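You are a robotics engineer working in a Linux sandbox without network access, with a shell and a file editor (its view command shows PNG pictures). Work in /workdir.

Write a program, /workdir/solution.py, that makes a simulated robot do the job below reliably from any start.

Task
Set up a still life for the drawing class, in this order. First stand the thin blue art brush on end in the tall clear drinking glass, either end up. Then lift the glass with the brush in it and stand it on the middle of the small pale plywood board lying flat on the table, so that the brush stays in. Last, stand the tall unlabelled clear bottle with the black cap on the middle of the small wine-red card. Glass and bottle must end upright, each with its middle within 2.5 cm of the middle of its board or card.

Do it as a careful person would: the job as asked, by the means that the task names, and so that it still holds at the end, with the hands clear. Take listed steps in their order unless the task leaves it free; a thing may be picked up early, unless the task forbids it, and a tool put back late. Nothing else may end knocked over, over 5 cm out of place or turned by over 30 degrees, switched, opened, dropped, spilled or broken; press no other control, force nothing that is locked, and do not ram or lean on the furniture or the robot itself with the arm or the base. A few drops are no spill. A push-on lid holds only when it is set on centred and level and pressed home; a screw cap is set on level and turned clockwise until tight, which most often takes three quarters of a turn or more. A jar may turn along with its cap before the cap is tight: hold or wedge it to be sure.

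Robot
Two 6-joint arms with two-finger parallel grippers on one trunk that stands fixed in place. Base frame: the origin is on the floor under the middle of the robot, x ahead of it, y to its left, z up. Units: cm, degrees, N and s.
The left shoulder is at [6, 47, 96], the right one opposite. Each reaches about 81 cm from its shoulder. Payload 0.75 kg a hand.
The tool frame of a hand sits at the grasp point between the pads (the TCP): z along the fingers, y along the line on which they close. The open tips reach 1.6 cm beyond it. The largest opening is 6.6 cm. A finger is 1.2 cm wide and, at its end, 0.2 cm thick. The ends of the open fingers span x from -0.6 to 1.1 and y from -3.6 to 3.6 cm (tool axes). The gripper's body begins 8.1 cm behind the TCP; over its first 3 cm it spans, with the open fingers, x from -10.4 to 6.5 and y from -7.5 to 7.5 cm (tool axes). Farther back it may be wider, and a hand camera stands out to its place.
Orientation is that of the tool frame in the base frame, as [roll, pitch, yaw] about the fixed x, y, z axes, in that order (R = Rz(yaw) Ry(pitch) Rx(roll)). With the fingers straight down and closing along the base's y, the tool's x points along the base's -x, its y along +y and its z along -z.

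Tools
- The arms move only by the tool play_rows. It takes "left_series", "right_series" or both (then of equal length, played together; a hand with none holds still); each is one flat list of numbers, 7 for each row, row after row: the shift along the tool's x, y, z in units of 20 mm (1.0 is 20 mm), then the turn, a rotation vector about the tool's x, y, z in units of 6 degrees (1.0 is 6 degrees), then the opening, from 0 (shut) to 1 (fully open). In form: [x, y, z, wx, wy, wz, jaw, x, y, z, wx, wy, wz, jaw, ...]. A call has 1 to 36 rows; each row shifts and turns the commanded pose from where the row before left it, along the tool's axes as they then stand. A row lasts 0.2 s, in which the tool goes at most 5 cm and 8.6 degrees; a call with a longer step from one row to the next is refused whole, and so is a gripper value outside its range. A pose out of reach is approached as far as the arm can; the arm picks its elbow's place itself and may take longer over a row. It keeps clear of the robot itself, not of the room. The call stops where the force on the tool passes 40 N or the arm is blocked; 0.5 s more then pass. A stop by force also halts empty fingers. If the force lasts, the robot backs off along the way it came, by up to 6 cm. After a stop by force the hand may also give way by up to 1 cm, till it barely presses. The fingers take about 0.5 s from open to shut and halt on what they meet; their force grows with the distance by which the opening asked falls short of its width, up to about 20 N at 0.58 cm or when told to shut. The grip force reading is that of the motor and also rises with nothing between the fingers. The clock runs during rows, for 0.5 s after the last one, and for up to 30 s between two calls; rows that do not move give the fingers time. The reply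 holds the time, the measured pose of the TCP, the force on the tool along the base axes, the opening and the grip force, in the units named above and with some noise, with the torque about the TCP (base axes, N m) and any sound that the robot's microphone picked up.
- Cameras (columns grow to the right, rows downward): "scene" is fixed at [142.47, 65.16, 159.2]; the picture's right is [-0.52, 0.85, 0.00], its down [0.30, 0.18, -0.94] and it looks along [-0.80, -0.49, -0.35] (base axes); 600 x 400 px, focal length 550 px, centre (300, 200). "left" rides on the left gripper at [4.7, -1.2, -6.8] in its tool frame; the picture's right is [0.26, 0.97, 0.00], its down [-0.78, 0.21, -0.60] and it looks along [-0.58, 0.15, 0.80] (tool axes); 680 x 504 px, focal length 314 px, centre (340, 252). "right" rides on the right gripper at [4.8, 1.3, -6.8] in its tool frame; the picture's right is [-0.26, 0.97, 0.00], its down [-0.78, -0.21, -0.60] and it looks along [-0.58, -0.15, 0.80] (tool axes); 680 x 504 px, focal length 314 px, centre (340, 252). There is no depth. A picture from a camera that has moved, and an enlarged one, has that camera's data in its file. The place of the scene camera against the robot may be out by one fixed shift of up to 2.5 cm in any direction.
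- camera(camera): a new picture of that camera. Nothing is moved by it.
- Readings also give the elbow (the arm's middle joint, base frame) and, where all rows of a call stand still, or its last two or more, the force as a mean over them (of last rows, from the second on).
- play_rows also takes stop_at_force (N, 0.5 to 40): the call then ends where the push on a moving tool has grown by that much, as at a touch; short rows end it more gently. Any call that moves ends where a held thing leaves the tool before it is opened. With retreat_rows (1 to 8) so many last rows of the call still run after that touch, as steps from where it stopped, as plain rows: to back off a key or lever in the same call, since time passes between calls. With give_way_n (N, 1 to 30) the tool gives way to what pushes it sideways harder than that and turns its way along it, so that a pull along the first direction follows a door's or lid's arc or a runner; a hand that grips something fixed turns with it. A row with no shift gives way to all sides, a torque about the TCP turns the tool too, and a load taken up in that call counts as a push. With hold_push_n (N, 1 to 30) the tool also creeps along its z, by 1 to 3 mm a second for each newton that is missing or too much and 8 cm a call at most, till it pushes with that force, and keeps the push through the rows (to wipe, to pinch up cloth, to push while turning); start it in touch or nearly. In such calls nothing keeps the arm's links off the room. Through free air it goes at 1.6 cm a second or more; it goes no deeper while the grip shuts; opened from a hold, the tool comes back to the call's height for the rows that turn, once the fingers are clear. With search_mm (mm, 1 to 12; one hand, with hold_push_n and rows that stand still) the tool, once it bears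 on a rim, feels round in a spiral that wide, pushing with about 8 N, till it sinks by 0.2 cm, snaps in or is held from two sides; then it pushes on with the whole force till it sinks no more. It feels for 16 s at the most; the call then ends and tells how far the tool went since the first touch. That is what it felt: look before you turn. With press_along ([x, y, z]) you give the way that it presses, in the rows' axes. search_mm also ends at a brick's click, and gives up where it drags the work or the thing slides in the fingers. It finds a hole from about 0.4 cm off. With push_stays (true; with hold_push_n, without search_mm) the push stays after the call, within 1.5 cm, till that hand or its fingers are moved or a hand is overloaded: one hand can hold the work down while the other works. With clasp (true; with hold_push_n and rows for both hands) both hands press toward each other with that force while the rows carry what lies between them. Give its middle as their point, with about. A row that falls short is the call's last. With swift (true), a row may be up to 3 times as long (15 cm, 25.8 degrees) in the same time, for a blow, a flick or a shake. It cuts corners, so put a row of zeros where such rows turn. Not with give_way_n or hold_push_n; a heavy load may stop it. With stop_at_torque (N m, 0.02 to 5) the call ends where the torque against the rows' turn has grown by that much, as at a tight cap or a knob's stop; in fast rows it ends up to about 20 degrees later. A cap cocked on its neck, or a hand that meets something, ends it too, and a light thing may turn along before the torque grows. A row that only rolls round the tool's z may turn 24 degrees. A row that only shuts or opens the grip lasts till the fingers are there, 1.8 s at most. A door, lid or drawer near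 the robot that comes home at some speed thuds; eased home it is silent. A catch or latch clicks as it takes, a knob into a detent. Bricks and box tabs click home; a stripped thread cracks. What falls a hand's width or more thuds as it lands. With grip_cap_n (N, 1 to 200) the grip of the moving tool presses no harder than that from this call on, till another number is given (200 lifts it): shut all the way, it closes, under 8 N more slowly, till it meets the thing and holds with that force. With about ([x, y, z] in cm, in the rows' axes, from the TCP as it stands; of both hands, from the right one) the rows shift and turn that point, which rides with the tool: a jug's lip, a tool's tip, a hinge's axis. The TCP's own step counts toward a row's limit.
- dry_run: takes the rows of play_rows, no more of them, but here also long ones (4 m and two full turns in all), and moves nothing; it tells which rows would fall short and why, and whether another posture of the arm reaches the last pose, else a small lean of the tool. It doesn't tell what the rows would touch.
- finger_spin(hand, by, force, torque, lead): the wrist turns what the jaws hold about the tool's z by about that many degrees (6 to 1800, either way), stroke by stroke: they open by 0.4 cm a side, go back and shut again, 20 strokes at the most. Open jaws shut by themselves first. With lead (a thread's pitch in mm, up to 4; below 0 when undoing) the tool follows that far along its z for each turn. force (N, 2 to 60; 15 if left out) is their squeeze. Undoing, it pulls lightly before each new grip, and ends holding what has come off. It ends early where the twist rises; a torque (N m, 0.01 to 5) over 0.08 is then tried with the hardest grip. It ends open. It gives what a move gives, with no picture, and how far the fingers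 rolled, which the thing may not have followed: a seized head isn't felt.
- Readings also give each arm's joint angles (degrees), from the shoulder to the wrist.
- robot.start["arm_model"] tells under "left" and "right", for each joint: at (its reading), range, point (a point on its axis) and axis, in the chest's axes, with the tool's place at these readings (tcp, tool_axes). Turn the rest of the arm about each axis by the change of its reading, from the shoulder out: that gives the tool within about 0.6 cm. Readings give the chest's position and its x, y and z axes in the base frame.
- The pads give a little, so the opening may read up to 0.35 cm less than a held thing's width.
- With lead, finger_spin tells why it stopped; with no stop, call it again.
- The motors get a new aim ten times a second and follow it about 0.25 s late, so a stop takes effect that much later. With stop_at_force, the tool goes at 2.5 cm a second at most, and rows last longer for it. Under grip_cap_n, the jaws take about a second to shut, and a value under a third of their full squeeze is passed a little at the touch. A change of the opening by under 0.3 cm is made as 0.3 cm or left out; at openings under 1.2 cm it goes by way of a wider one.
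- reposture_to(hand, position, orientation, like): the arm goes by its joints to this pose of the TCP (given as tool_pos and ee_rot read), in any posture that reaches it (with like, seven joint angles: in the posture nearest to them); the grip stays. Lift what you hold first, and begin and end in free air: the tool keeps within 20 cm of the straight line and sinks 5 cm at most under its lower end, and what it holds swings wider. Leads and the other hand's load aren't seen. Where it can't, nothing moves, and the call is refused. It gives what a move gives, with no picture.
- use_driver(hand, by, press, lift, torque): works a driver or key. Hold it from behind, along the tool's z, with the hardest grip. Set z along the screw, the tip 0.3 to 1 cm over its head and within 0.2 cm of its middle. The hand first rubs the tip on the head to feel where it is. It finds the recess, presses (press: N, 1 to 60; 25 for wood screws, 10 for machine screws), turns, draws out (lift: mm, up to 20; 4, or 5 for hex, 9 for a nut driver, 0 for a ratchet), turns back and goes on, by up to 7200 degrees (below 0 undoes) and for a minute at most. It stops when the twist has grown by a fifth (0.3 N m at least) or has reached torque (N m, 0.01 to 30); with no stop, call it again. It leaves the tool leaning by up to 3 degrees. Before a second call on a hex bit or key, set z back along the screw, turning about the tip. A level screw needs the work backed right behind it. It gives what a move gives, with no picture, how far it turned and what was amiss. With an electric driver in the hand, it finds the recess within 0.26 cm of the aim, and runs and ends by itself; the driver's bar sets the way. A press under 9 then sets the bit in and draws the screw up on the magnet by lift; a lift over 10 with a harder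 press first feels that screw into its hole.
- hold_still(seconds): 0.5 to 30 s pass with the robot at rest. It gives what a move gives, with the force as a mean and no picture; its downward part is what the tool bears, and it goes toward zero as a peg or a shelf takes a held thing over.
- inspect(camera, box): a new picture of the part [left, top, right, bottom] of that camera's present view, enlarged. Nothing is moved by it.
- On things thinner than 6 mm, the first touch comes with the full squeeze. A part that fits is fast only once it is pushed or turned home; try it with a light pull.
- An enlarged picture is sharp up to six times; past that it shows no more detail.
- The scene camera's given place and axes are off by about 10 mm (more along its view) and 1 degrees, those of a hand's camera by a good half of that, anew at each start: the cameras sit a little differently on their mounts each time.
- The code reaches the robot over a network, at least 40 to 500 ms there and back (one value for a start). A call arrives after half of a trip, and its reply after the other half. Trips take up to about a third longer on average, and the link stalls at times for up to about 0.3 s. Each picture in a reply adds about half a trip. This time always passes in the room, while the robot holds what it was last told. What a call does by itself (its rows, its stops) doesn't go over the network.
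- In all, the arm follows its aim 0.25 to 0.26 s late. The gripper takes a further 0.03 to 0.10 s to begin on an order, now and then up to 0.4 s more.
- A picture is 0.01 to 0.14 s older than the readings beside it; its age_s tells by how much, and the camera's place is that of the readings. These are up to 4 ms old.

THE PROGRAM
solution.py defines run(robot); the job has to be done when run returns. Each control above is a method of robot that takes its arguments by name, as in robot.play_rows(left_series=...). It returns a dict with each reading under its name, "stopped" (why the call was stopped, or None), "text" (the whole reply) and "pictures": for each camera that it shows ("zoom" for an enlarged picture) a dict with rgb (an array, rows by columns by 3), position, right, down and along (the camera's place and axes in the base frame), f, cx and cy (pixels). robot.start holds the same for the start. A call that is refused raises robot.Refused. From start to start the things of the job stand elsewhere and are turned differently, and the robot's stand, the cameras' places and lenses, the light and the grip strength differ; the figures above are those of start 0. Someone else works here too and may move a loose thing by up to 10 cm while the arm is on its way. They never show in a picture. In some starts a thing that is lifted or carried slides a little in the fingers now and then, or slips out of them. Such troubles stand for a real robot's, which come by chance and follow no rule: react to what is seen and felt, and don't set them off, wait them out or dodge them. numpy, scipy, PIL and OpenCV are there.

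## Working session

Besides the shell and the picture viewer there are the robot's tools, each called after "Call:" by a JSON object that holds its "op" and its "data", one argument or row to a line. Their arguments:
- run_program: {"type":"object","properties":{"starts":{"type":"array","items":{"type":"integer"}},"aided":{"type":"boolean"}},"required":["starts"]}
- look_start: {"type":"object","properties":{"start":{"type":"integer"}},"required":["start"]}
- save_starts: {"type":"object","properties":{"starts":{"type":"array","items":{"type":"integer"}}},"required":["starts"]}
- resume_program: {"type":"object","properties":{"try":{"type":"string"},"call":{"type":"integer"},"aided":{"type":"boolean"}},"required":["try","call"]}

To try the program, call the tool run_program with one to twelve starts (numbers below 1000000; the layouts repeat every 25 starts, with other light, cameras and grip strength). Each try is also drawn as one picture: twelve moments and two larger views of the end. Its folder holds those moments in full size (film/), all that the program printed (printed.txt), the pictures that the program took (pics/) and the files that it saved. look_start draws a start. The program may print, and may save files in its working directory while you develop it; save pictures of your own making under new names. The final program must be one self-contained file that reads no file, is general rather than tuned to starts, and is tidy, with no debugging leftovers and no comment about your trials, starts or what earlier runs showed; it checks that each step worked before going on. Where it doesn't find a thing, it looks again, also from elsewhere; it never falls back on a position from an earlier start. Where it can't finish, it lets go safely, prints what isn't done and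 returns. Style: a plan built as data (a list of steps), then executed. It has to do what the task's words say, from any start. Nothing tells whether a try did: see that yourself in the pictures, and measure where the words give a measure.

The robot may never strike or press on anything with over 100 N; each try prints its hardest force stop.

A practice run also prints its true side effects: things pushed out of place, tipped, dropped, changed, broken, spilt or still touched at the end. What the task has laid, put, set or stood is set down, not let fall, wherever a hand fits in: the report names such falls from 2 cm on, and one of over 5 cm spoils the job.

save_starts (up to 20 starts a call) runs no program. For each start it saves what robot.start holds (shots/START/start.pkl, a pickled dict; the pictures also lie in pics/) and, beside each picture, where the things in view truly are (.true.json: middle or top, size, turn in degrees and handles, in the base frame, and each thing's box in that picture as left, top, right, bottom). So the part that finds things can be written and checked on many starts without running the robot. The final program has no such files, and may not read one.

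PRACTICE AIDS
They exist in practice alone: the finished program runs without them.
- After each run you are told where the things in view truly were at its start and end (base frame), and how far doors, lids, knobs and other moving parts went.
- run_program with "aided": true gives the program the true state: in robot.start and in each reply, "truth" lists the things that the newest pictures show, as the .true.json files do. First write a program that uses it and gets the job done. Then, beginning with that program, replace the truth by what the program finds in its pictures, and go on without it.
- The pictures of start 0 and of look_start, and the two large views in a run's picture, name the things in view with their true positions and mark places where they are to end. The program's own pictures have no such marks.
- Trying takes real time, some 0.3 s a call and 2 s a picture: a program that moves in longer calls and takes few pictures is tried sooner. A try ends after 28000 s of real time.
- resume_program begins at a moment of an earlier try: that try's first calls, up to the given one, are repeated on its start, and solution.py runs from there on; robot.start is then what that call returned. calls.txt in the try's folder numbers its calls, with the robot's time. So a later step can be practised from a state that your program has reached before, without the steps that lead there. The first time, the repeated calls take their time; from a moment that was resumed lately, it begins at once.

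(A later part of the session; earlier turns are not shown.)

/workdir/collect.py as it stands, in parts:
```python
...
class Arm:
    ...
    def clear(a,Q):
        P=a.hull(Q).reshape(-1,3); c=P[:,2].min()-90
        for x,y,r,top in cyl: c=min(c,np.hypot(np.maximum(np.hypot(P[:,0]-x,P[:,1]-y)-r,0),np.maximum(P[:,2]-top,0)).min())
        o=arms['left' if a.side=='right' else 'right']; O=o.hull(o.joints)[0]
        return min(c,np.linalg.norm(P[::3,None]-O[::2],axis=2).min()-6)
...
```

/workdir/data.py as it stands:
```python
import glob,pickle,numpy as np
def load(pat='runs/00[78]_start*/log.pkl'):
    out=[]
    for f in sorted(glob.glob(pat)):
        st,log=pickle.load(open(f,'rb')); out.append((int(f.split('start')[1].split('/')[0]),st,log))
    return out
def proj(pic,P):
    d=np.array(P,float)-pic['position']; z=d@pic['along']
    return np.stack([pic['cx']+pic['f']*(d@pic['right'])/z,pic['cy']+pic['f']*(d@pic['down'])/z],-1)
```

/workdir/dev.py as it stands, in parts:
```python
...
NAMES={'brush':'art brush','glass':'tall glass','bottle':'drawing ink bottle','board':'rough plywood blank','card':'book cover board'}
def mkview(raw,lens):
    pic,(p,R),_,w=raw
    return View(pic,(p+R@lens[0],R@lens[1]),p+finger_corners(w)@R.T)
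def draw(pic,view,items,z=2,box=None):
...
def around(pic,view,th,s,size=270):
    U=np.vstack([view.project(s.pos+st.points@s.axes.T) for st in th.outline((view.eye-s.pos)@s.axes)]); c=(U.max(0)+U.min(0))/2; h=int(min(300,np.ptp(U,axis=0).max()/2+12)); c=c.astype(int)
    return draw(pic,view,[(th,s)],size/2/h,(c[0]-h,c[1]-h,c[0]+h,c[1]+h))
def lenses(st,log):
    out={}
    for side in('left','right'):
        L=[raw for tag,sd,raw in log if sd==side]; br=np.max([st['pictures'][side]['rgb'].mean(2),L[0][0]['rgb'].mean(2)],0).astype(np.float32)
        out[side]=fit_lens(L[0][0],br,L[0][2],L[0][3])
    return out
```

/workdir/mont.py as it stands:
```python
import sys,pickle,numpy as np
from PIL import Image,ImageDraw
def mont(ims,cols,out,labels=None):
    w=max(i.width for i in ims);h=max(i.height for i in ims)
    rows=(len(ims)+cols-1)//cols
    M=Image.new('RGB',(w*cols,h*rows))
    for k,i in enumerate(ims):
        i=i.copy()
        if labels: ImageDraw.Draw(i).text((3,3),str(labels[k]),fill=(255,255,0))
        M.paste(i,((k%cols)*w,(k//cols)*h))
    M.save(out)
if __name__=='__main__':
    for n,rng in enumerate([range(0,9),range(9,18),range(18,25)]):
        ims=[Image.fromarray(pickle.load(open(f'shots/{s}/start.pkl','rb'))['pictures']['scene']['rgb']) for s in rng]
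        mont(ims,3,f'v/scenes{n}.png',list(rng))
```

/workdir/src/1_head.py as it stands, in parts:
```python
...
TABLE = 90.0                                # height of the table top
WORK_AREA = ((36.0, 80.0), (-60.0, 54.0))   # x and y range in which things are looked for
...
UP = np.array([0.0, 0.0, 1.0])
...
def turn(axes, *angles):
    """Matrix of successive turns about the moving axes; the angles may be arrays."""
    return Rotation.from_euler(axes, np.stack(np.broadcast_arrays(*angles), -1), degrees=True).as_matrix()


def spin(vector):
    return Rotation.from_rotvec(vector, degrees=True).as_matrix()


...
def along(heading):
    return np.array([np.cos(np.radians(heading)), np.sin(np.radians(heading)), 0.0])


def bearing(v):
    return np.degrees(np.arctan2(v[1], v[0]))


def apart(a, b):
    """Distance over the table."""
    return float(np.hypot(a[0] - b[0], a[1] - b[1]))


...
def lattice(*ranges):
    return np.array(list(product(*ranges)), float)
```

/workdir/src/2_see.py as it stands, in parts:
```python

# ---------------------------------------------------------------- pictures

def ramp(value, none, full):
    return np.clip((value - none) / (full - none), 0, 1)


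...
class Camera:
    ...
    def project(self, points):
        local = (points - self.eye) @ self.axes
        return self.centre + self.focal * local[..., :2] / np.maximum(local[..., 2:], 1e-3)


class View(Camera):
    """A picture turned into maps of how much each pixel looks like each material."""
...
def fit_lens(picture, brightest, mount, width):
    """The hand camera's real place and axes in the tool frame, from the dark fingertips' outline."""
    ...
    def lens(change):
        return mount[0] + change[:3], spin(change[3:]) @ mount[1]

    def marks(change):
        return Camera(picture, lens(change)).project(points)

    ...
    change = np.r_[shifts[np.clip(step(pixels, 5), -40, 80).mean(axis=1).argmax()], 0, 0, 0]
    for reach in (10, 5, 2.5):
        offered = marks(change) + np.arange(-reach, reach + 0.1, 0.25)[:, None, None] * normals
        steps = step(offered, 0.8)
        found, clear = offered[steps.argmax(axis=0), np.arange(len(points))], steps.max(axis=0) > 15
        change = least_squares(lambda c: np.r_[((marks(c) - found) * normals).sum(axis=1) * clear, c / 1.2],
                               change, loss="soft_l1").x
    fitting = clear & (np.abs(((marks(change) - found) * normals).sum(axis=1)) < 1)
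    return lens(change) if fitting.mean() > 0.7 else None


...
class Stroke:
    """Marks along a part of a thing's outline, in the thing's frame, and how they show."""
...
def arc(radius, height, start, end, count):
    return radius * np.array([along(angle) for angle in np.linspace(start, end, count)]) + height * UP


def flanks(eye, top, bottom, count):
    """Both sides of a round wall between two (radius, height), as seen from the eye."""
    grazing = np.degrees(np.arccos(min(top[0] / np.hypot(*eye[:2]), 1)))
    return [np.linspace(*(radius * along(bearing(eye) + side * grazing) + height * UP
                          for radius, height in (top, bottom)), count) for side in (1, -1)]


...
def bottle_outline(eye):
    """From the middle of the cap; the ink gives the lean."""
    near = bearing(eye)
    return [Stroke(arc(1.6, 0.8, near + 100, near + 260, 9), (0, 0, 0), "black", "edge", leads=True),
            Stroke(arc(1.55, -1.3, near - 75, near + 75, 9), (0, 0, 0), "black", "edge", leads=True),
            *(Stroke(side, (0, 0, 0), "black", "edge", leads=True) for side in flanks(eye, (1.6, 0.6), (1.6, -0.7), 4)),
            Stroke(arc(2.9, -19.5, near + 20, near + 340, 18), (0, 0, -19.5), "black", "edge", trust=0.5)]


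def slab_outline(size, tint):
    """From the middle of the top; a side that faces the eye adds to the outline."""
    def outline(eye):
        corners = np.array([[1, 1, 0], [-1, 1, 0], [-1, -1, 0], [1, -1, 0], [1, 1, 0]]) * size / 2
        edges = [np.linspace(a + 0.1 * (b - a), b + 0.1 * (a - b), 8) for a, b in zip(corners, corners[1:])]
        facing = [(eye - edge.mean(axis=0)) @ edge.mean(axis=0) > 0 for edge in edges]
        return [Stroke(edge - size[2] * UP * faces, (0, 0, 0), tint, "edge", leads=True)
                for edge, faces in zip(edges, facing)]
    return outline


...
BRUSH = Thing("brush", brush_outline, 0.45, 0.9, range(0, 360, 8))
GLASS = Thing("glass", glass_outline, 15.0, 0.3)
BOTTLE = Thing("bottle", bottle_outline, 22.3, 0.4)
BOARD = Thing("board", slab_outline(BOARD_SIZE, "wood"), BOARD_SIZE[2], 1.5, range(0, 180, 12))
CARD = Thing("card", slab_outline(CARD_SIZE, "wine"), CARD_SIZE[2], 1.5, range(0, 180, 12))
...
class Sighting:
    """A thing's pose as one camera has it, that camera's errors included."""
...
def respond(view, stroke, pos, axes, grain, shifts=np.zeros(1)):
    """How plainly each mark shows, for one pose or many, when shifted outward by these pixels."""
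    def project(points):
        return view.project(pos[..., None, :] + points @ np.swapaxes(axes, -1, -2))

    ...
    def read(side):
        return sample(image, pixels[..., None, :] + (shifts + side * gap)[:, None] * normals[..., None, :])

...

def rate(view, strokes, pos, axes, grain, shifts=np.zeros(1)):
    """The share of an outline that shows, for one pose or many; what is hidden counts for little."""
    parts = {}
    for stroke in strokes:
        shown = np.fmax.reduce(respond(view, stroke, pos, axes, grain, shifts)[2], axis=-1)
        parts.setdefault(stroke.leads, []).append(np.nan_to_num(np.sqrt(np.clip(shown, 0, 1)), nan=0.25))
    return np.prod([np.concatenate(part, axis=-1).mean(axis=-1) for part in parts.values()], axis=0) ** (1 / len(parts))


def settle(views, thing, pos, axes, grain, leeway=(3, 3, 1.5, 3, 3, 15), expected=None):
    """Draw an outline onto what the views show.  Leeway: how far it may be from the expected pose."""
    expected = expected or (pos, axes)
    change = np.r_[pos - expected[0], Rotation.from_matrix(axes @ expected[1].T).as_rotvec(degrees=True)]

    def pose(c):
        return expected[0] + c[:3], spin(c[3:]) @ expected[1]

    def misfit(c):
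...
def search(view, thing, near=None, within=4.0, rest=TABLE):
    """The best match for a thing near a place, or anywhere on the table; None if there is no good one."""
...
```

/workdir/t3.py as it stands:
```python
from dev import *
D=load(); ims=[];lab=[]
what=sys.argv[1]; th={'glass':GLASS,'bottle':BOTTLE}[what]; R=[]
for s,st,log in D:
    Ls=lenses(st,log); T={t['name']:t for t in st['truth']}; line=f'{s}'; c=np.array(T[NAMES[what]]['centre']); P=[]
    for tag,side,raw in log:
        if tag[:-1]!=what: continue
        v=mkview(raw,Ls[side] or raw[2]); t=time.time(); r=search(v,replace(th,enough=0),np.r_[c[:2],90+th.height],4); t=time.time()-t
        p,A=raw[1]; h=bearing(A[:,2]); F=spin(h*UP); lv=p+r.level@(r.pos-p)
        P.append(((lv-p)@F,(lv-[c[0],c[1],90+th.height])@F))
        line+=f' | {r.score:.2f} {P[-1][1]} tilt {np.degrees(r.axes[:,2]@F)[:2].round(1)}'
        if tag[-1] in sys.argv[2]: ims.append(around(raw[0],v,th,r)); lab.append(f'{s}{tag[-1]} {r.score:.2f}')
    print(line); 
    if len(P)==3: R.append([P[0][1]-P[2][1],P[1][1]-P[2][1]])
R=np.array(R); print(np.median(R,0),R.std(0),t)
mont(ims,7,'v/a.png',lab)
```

View /workdir/v/a.png

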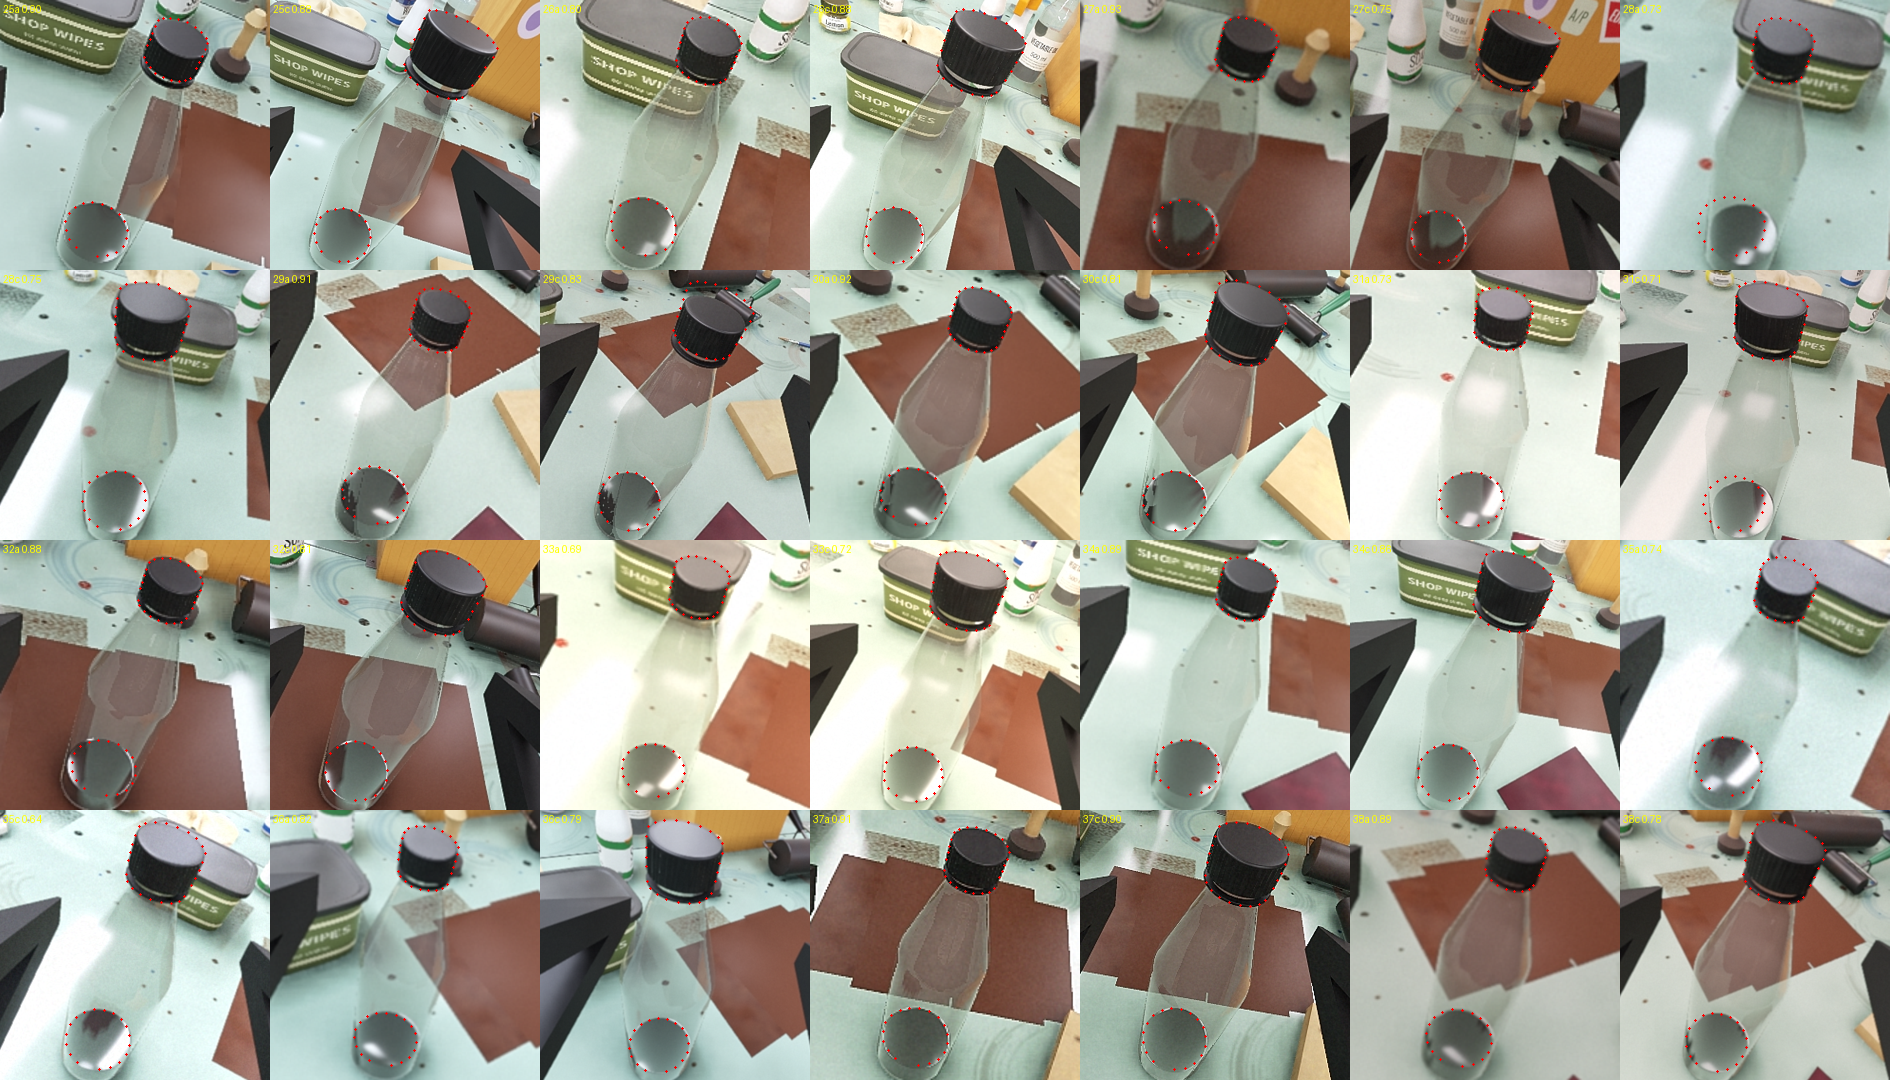

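```bash
cd /workdir; python3 - <<'E'
s=open('src/2_see.py').read()
a=s.index('    return [Stroke(arc(1.6, 0.8'); b=s.index('def slab_outline')
s=s[:a]+'''    return [Stroke(arc(1.52, 0.8, near + 100, near + 260, 8), (0, 0, 0), "black", "edge", leads=True),
            Stroke(arc(1.55, 0.75, near - 60, near + 60, 6), (0, 0, -3), "black", "edge", trust=0.7, leads=True),
            Stroke(arc(1.5, -1.28, near - 75, near + 75, 8), (0, 0, 0), "black", "edge", trust=0.7, leads=True),
            *(Stroke(side, (0, 0, 0), "black", "edge", leads=True)
              for side in flanks(eye, (1.57, 0.6), (1.57, -0.6), 6)),
            Stroke(arc(2.8, -19.5, near + 20, near + 340, 18), (0, 0, -19.5), "black", "edge", trust=0.5)]


'''+s[b:]
open('src/2_see.py','w').write(s)
E
python3 t3.py bottle ac | cut -c1-150; python3 - <<'E'
from dev import *
D=load(); ims=[];lab=[]
for s,st,log in D:
    if s not in(25,29,34,37,33,30): continue
    Ls=lenses(st,log); c=[t for t in st['truth'] if 'ink b' in t['name']][0]['centre']
    for tag,side,raw in log:
        if tag=='bottlec':
            v=mkview(raw,Ls[side]); r=search(v,BOTTLE,np.r_[c[:2],112]); u=v.project(r.pos); ims.append(draw(raw[0],v,[(BOTTLE,r)],4,(u[0]-65,u[1]-55,u[0]+65,u[1]+75))); lab.append(s)
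mont(ims,3,'v/a.png',lab)
E
```

```text
25 | 0.92 [-0.83 -2.13  0.81] tilt [-3.2 -3.7] | 0.92 [-1.04 -2.12  0.72] tilt [-2.9 -3.8] | 0.90 [-1.11 -1.99  0.69] tilt [-2.7 -3.9]
26 | 0.79 [-1.04 -1.97  0.72] tilt [-2.5 -1.4] | 0.89 [-0.99 -1.99  0.36] tilt [-2.1 -1.7] | 0.89 [-1.01 -1.88  0.29] tilt [-1.7 -1.6]
27 | 0.93 [ 0.38 -0.89  0.26] tilt [-0.8 -0.4] | 0.82 [ 0.16 -1.07  0.21] tilt [-1.  -0.2] | 0.71 [-0.02 -1.13  0.25] tilt [-1.2 -0.3]
28 | 0.76 [-0.5   0.62 -0.65] tilt [-0.8 -0.6] | 0.81 [ 0.1   0.94 -0.53] tilt [-0.4  0. ] | 0.79 [ 0.03  0.96 -0.26] tilt [0.2 1.1]
29 | 0.88 [-0.78 -0.39 -1.14] tilt [ 1.5 -2.6] | 0.86 [ 0.26 -0.95 -1.14] tilt [ 3.  -3.3] | 0.86 [-0.17 -0.95 -0.92] tilt [ 1.8 -3.9]
30 | 0.86 [-0.04 -0.04 -0.07] tilt [-0.2 -3.1] | 0.87 [-0.38 -0.01  0.05] tilt [-0.8 -3.4] | 0.83 [-0.23 -0.01 -0.01] tilt [-0.8 -3.5]
31 | 0.74 [-0.47  1.17 -0.29] tilt [0.9 1.8] | 0.70 [-0.38  1.06 -0.49] tilt [-1.6 -0.7] | 0.74 [ 0.14  1.09 -0.26] tilt [0.7 1.9]
32 | 0.91 [ 0.07 -1.25  0.56] tilt [-2.3 -2. ] | 0.87 [-0.07 -1.58  0.49] tilt [-2.1 -2.8] | 0.83 [-0.36 -1.57  0.55] tilt [-2.3 -3. ]
33 | 0.70 [0.79 0.12 0.22] tilt [-0.5  0.2] | 0.73 [ 0.21 -0.15  0.39] tilt [-1.2 -0. ] | 0.75 [ 0.07 -0.23  0.36] tilt [-1.5 -0.3]
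34 | 0.90 [ 0.27  0.31 -0.28] tilt [-0.1 -2.3] | 0.85 [ 0.08  0.32 -0.09] tilt [-0.4 -2.2] | 0.84 [ 0.1   0.32 -0.02] tilt [-0.5 -2.1]
35 | 0.74 [-0.47 -0.11  0.16] tilt [-0.6 -2.1] | 0.70 [-0.07 -0.17 -0.04] tilt [-0.3 -2.5] | 0.70 [-0.62 -0.05  0.27] tilt [-1.6 -2.5]
36 | 0.83 [-0.92  2.01  0.98] tilt [-2.9  0.7] | 0.77 [-1.03  2.2   0.77] tilt [-2.5  1.2] | 0.78 [-1.16  2.04  0.74] tilt [-2.7  1.2]
37 | 0.93 [-0.86 -1.39 -0.08] tilt [-1.1  0.1] | 0.92 [-0.74 -1.17 -0.19] tilt [-0.6  0.1] | 0.90 [-0.77 -1.05 -0.13] tilt [-0.4  0.2]
38 | 0.87 [ 0.36 -0.51 -0.44] tilt [0.7 0. ] | 0.79 [ 0.18 -0.56 -0.23] tilt [ 0.2 -0.1] | 0.79 [ 0.19 -0.53 -0.18] tilt [-0.1 -0.3]
[[ 0.17 -0.02 -0.05]
 [ 0.06 -0.01 -0.06]] [[0.39 0.25 0.21]
 [0.24 0.08 0.13]] 0.4155890941619873
```

View /workdir/v/a.png

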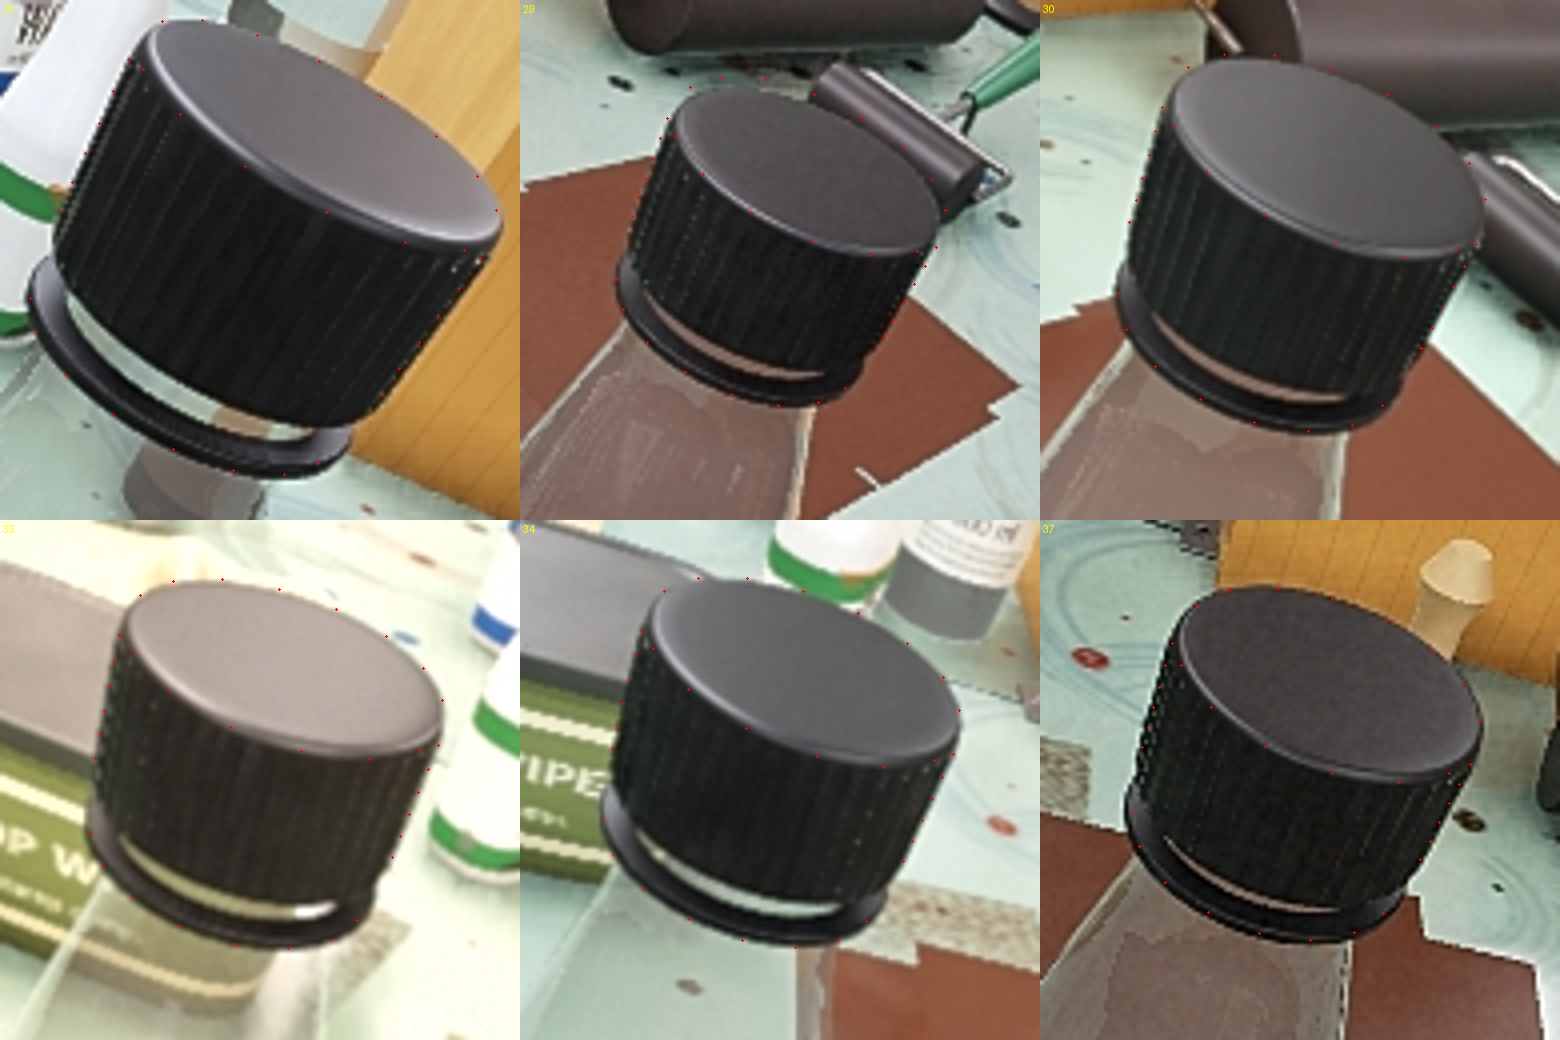

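```bash
cd /workdir; sed -i 's/arc(1.52, 0.8, near/arc(1.52, 0.74, near/; s/arc(1.5, -1.28, near/arc(1.58, -1.25, near/' src/2_see.py
cat > t4.py <<'E'
from dev import *
from multiprocessing import Pool
TH={t.name:t for t in (BRUSH,GLASS,BOTTLE,BOARD,CARD)}
def job(a):
    s,st,log=a; Ls=lenses(st,log); T={t['name']:t for t in st['truth']}; out=[]
    for k,(tag,side,raw) in enumerate(log+[('scene','',None)]):
        if tag[:3] not in('sur','obs','sce'): continue
        pic=raw[0] if raw else st['pictures']['scene']; v=mkview(raw,Ls[side] or raw[2]) if raw else View(pic)
        for n in sys.argv[1:]:
            th=TH[n]; r=search(v,replace(th,enough=0))
            if r is None: continue
            tr=T[NAMES[n]]; c=np.array(tr['centre']); bad=0
            if th is BRUSH: c=c-2.9*along(tr['yaw']); bad=abs((bearing(r.axes[:,0])-tr["yaw"]+180)%360-180)>20
            e=apart(r.place,c); out.append((n,s,tag+side[:1],r.score,e,bad or e>7,np.array(around(pic,v,th,r,200))))
    return out
with Pool(2) as p: R=sum(p.map(job,load()),[])
ims=[];lab=[]
for n in sys.argv[1:]:
    for sc in(0,1):
        Q=[r for r in R if r[0]==n and (r[2]=='scene')==sc]; good=[r for r in Q if not r[5]]; bad=sorted([r for r in Q if r[5]],key=lambda r:-r[3])
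        if good: print(n,'scene' if sc else '','good',len(good),np.percentile([r[3] for r in good],[0,10,25,50]),'err',np.percentile([r[4] for r in good if r[3]>.7] or [0],[50,90,100]),'bad',len(bad),np.array([r[3] for r in bad[:6]]))
        if not sc:
            for r in bad[:4]+sorted(good,key=lambda r:r[3])[:2]+sorted([g for g in good if g[3]>.7],key=lambda r:-r[4])[:3]: ims.append(Image.fromarray(r[6])); lab.append(f'{r[1]}{r[2]} {r[3]:.2f} e{r[4]:.1f}')
mont(ims,9,'v/a.png',lab)
E
export OMP_NUM_THREADS=1 OPENBLAS_NUM_THREADS=1; time python3 t4.py brush glass bottle board card
```

```text
brush  good 50 [0.32 0.64 0.76 0.83] err [3.11 4.75 6.54] bad 12 [0.7  0.68 0.59 0.53 0.43 0.37]
brush scene good 12 [0.74 0.79 0.87 0.95] err [3.03 4.9  6.63] bad 2 [0.95 0.92]
glass  good 38 [0.58 0.85 0.92 0.96] err [1.03 2.32 3.94] bad 24 [0.8  0.77 0.76 0.76 0.74 0.74]
glass scene good 5 [0.76 0.77 0.78 0.83] err [3.56 5.55 6.71] bad 9 [0.86 0.83 0.83 0.79 0.79 0.78]
bottle  good 16 [0.38 0.64 0.74 0.79] err [2.   3.34 4.06] bad 46 [0.71 0.62 0.6  0.55 0.55 0.55]
bottle scene good 4 [0.76 0.76 0.76 0.77] err [2.04 3.2  3.25] bad 10 [0.79 0.73 0.71 0.69 0.54 0.51]
board  good 60 [0.41 0.67 0.76 0.92] err [0.98 2.48 3.71] bad 2 [0.71 0.67]
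board scene good 14 [0.76 0.83 0.97 0.99] err [2.1  4.12 4.93] bad 0 []
card  good 56 [0.24 0.41 0.57 0.85] err [1.44 2.93 4.32] bad 6 [0.75 0.65 0.32 0.25 0.25 0.24]
card scene good 11 [0.45 0.46 0.68 0.95] err [3.67 6.15 6.95] bad 3 [1.   0.79 0.51]
real	2m11.670s
user	3m29.486s
sys	0m18.295s
```

View /workdir/v/a.png

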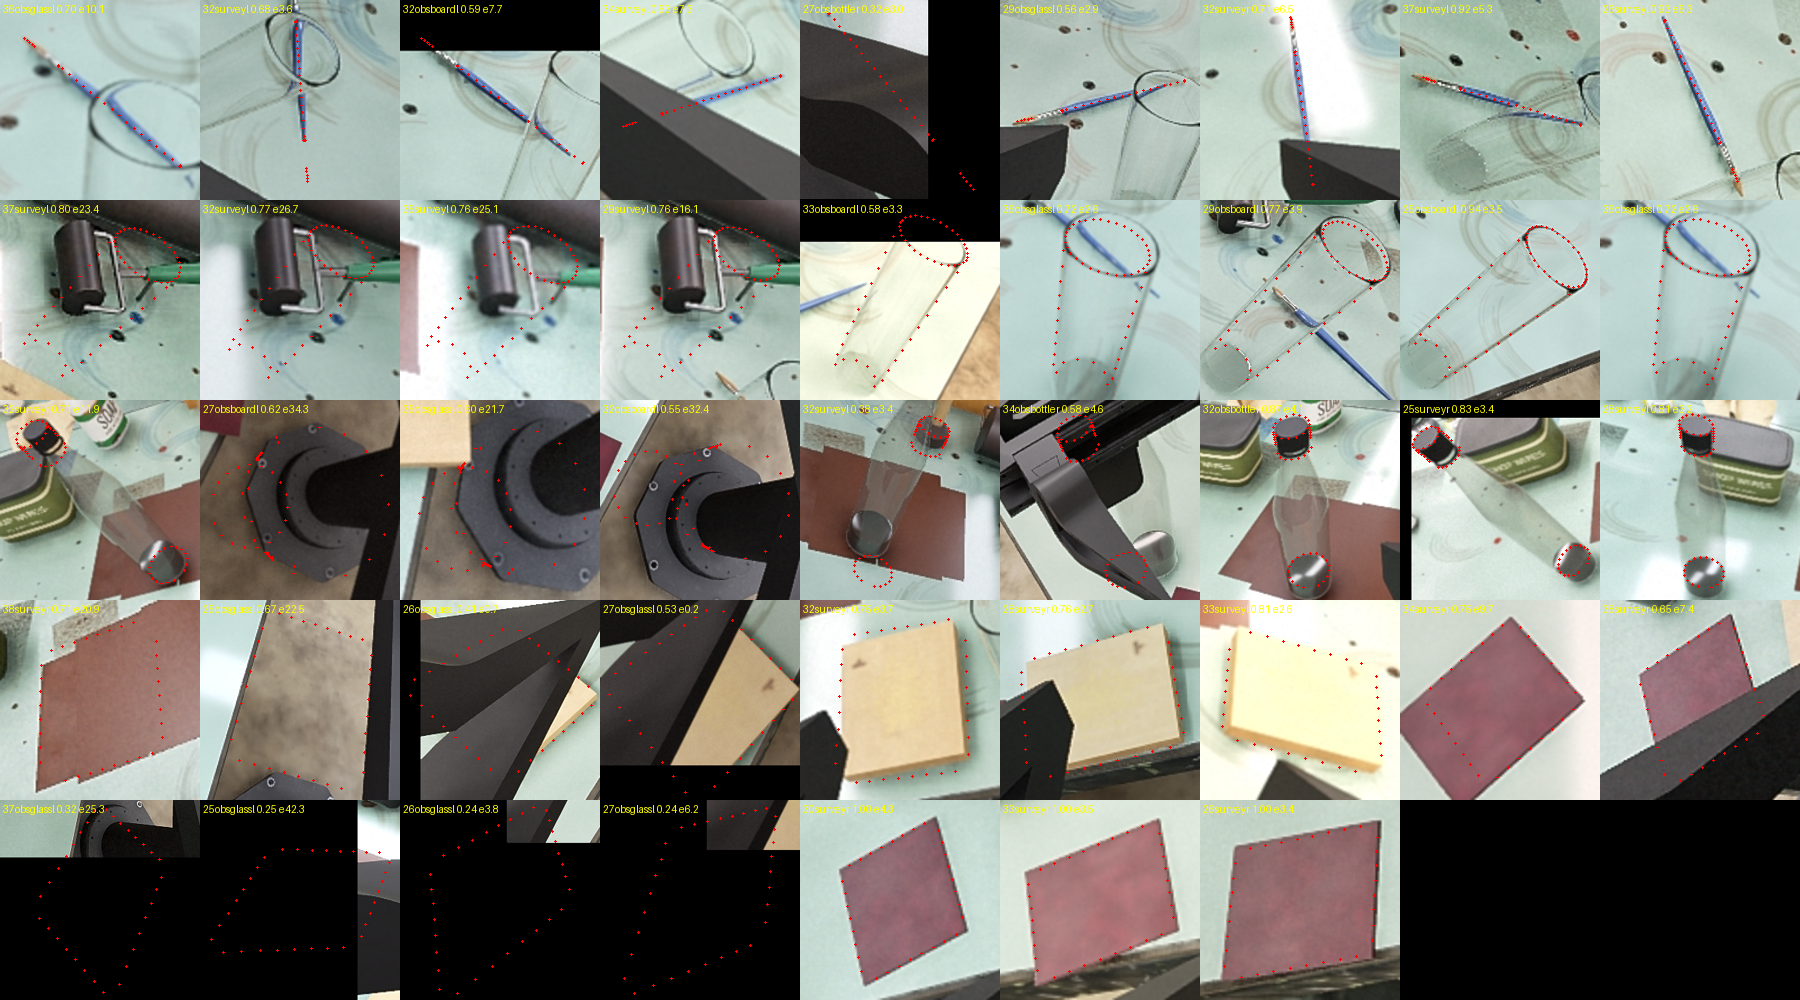

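```bash
cd /workdir; python3 - <<'E'
s=open('src/2_see.py').read()
a=s.index('def settle(')
s=s[:a]+'''def settle(views, thing, pose, grain, expected=None, leeway=(5, 5, 1, 2.5, 2.5, 15), pivot=None):
    """Draw an outline from a first pose onto what the views show.

    The leeway tells how far the thing may be shifted and turned from the expected pose.  It leans
    about the pivot: about the camera, as a rule, since a thing that seems to lean is due to that.
    """
    origin, upright = expected or pose
    lever = origin - (views[0].eye if pivot is None else pivot)

    def swept(change):
        return origin + np.cross(np.radians([change[3], change[4], 0]), lever)

    def posed(change):
        return swept(change) + change[:3], spin(change[3:]) @ upright

    def misfit(change):
        pos, axes = posed(change)
        offsets = np.concatenate([((view.project(pos + points @ axes.T) - found) * normals).sum(axis=1) * weight
                                  for view, points, found, normals, weight in matches])
        return np.r_[offsets / (1 + (3 * offsets / span) ** 2) ** 0.3, 2 * change / leeway]

    change = np.r_[0, 0, 0, Rotation.from_matrix(pose[1] @ upright.T).as_rotvec(degrees=True)]
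    change[:3] = pose[0] - swept(change)
    for reach in np.geomspace(2 * grain, 0.2, 4):
        pos, axes = posed(change)
        matches = []
        for view in views:
            span = max(1.5, reach * view.focal / np.linalg.norm(pos - view.eye))
            shifts = np.linspace(-span, span, 41)
            for stroke in thing.outline((view.eye - pos) @ axes):
                pixels, normals, shown = respond(view, stroke, pos, axes, 0.1 * reach, shifts)
                shown = np.nan_to_num(shown)
                best = (shown * (1 - 0.3 * (shifts / span) ** 2)).argmax(axis=1)
                weight = stroke.trust * ramp(shown.max(axis=1), 0.15, 0.7) * (best % 40 > 0)
                matches.append((view, stroke.points, pixels + shifts[best, None] * normals, normals, weight))
        change = least_squares(misfit, change, x_scale=leeway, max_nfev=12, ftol=1e-3).x
    pos, axes = posed(change)
    doubt = 0.02 * np.sum(np.maximum(np.abs(change / leeway) - 2, 0) ** 2)
    return Sighting(pos, axes, views[0].eye, min(standing_out(view, thing, pos, axes) for view in views) - doubt)


def standing_out(view, thing, pos, axes):
    """How well an outline shows, less a share of how well it would by chance right beside that place."""
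    strokes = thing.outline((view.eye - pos) @ axes)
    leading = [stroke for stroke in strokes if stroke.leads]
    near, aside = np.linspace(-1, 1, 3), max(5.0, 0.7 * view.focal / np.linalg.norm(pos - view.eye))
    chance = np.mean([rate(view, leading, pos, axes, 0.1, near + shift, 0.0) for shift in (-aside, aside)])
    return float(rate(view, strokes, pos, axes, 0.1, near) - 0.5 * chance)


def search(view, thing, near=None, within=4.0, rest=TABLE):
    """The best match for a thing near a place, or anywhere on the table; None if there is no good one."""
    grain, height, is_round = thing.grain, rest + thing.height, thing.yaws is None
    if near is None:
        places = lattice(*(np.arange(*span, grain) for span in WORK_AREA), [-2, 0, 2] if is_round else [0])
    else:
        grain *= np.clip(np.linalg.norm(view.eye - near) / 36, 0.55, 1)
        span = np.arange(-within, within + grain / 2, grain)
        places = lattice(span + near[0], span + near[1], np.arange(-2.4, 2.5, 1.3 * grain))
    places += height * UP
    places = places[np.all(np.abs(view.project(places) - view.centre) < view.centre + 20, axis=1)]
    if not len(places):
        return None
    if is_round:
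        axes = turn("Z", bearing((view.eye - places).T))
        eye = np.median(np.einsum("ni,nij->nj", view.eye - places, axes), axis=0)
    else:
        axes = np.tile(turn("Z", np.array(thing.yaws)), (len(places), 1, 1))
        places = np.repeat(places, len(thing.yaws), axis=0)
        eye = 40 * UP
    scores = rate(view, [stroke for stroke in thing.outline(eye) if stroke.leads], places, axes, grain)
    pixels, tolerance = view.project(places), 2 * grain * view.focal / np.linalg.norm(places - view.eye, axis=1)
    leans = spin(lattice(*[np.arange(-6, 6.1, 1) if is_round else [0]] * 2, [0]))
    sightings = []
    for _ in range(20 if near is None else 8):
        best = scores.argmax()
        place, upright = places[best], axes[best]
        scores[(axes[:, :, 0] @ upright[:, 0] > 0.9) & (np.linalg.norm(pixels - pixels[best], axis=1) < tolerance)] = -1
        fits = rate(view, thing.outline((view.eye - place) @ upright), np.tile(place, (len(leans), 1)),
                    leans @ upright, grain)
        expected = place + (height - place[2]) * (place - view.eye) / (place - view.eye)[2] * [0.5, 0.5, 1]
        sightings.append(settle([view], thing, (place, leans[fits.argmax()] @ upright), grain, (expected, upright)))
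    best = max(sightings, key=lambda sighting: sighting.score)
    return best if best.score > thing.enough else None
'''
s=s.replace("        expected = place + (height - place[2]) * (place - view.eye) / (place - view.eye)[2] * [0.5, 0.5, 1]\n","        expected = np.r_[place[:2], height]\n")
s=s.replace('''def rate(view, strokes, pos, axes, grain, shifts=np.zeros(1)):''','''def rate(view, strokes, pos, axes, grain, shifts=np.zeros(1), unseen=0.25):''').replace("nan=0.25))","nan=unseen))")
open('src/2_see.py','w').write(s)
E
sed -i 's/r\[3\]>.7/r[3]>.62/; s/g\[3\]>.7/g[3]>.62/' t4.py
export OMP_NUM_THREADS=1 OPENBLAS_NUM_THREADS=1; time python3 t4.py brush glass bottle board card
```

```text
brush  good 50 [0.52 0.62 0.76 0.83] err [2.57 4.36 6.45] bad 12 [0.76 0.66 0.59 0.54 0.43 0.32]
brush scene good 13 [0.75 0.78 0.89 0.95] err [2.69 5.93 6.88] bad 1 [0.97]
glass  good 46 [0.68 0.79 0.83 0.87] err [1.07 2.28 3.36] bad 16 [0.72 0.7  0.68 0.62 0.58 0.57]
glass scene good 7 [0.64 0.66 0.67 0.73] err [2.17 5.25 6.74] bad 7 [0.69 0.67 0.66 0.66 0.63 0.61]
bottle  good 16 [0.26 0.48 0.61 0.65] err [0.4  2.52 3.26] bad 46 [0.55 0.5  0.49 0.48 0.44 0.44]
bottle scene good 6 [0.55 0.58 0.61 0.64] err [1.76 3.81 4.32] bad 8 [0.61 0.54 0.48 0.47 0.38 0.34]
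board  good 60 [0.43 0.66 0.74 0.88] err [0.79 2.27 2.66] bad 2 [0.61 0.55]
board scene good 14 [0.66 0.77 0.88 0.92] err [2.12 4.11 4.64] bad 0 []
card  good 54 [0.27 0.49 0.62 0.89] err [1.46 2.73 4.21] bad 8 [0.65 0.27 0.27 0.25 0.25 0.25]
card scene good 10 [0.38 0.39 0.58 0.84] err [3.37 4.58 5.13] bad 4 [0.93 0.88 0.72 0.47]
real	3m45.557s
user	6m8.777s
sys	0m22.817s
```

View /workdir/v/a.png

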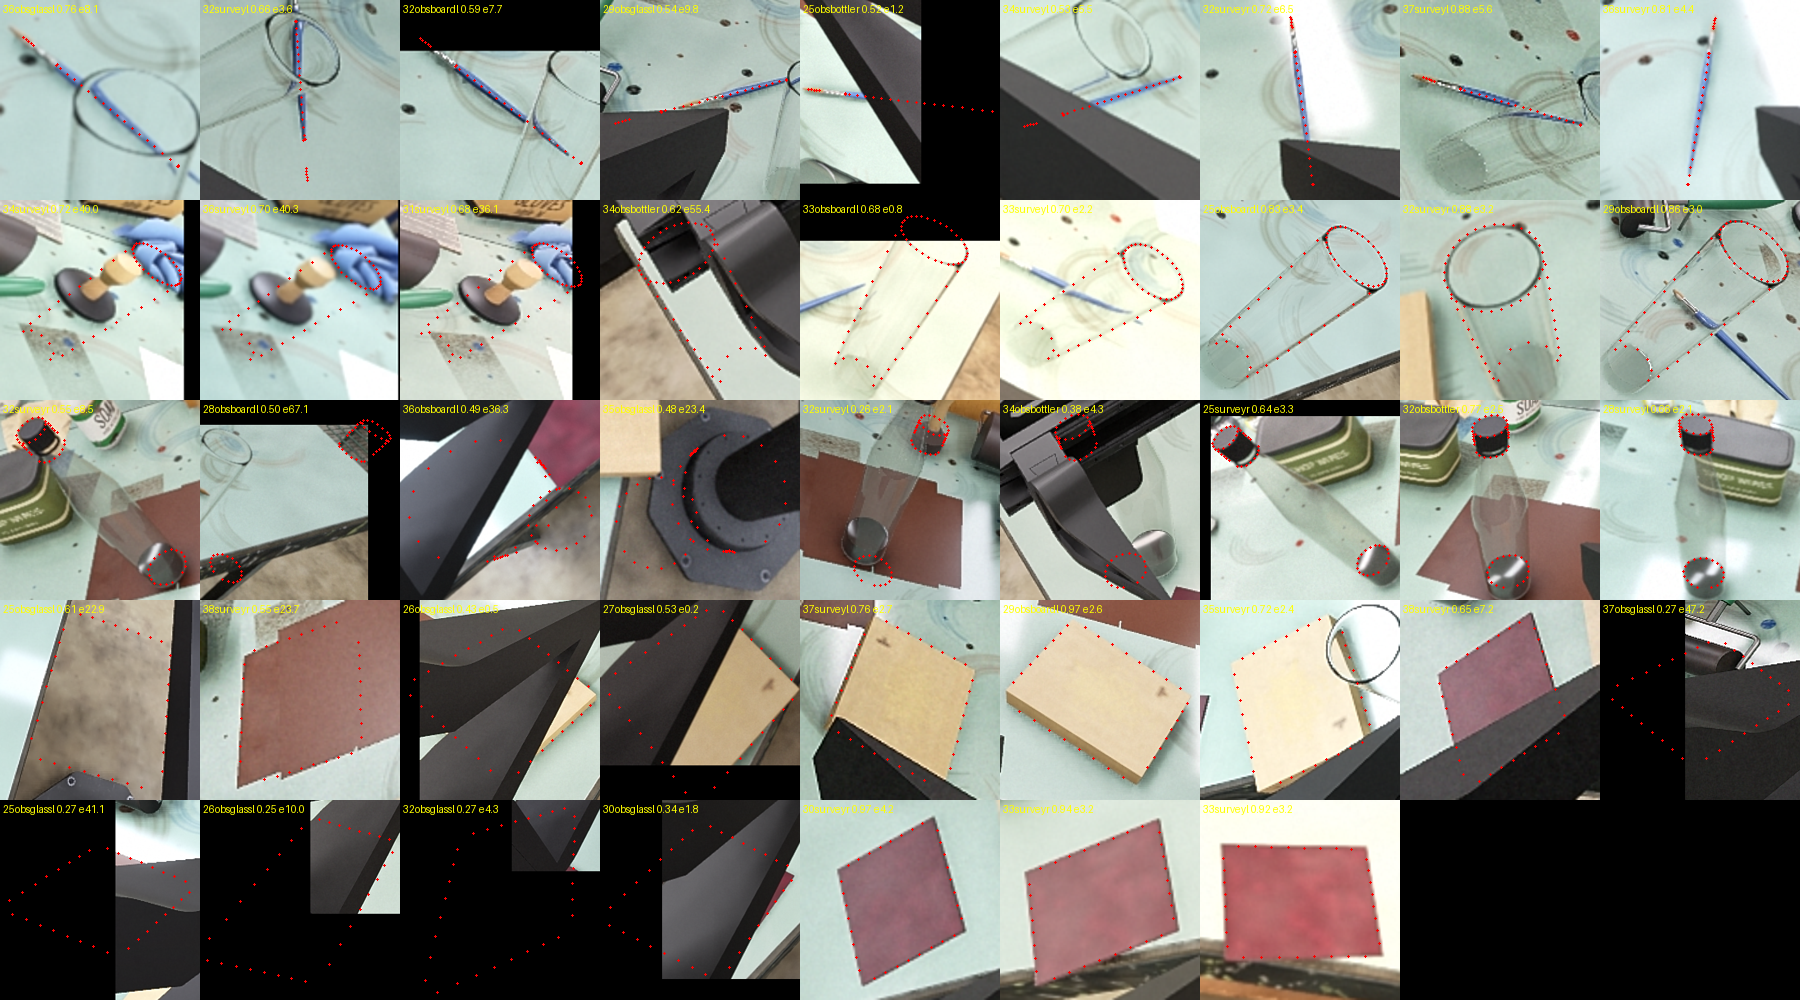

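```bash
cd /workdir; python3 - <<'E'
from dev import *
import re
src=open('src/2_see.py').read().replace("    return lens(change) if fitting.mean() > 0.7 else None","    global DBG; DBG=(marks(change),change,fitting.mean(),clear.mean())\n    return lens(change) if fitting.mean() > 0.7 else None")
exec(src)
ims=[]
for s,st,log in load():
    fm=[]
    for side in('right','left'):
        L=[raw for tag,sd,raw in log if sd==side]; br=np.max([st['pictures'][side]['rgb'].mean(2),L[0][0]['rgb'].mean(2)],0).astype(np.float32)
        fit_lens(L[0][0],br,L[0][2],L[0][3]); fm.append(DBG[2])
        if (s,side) in((30,'right'),(35,'left')):
            print(DBG[1:],L[0][3]); im=Image.fromarray(br.astype(np.uint8)).convert('RGB'); d=ImageDraw.Draw(im)
            for u in DBG[0]: d.ellipse([u[0]-1,u[1]-1,u[0]+1,u[1]+1],fill=(255,0,0))
            ims.append(im)
    print(fm,end='')
mont(ims,2,'v/a.png')
E
```

```text
[np.float64(1.0), np.float64(1.0)][np.float64(1.0), np.float64(1.0)][np.float64(1.0), np.float64(1.0)][np.float64(1.0), np.float64(1.0)][np.float64(1.0), np.float64(0.98)](array([-0.76,  0.58,  0.33,  0.42,  2.7 ,  0.38]), np.float64(0.4), np.float64(0.88)) 6.59
[np.float64(0.4), np.float64(1.0)][np.float64(1.0), np.float64(1.0)][np.float64(1.0), np.float64(1.0)][np.float64(0.84), np.float64(1.0)][np.float64(1.0), np.float64(1.0)](array([ 1.04, -0.38, -0.76, -0.1 ,  0.2 ,  0.1 ]), np.float64(0.86), np.float64(0.92)) 6.6
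[np.float64(1.0), np.float64(0.86)][np.float64(1.0), np.float64(1.0)][np.float64(1.0), np.float64(1.0)][np.float64(1.0), np.float64(1.0)]
```

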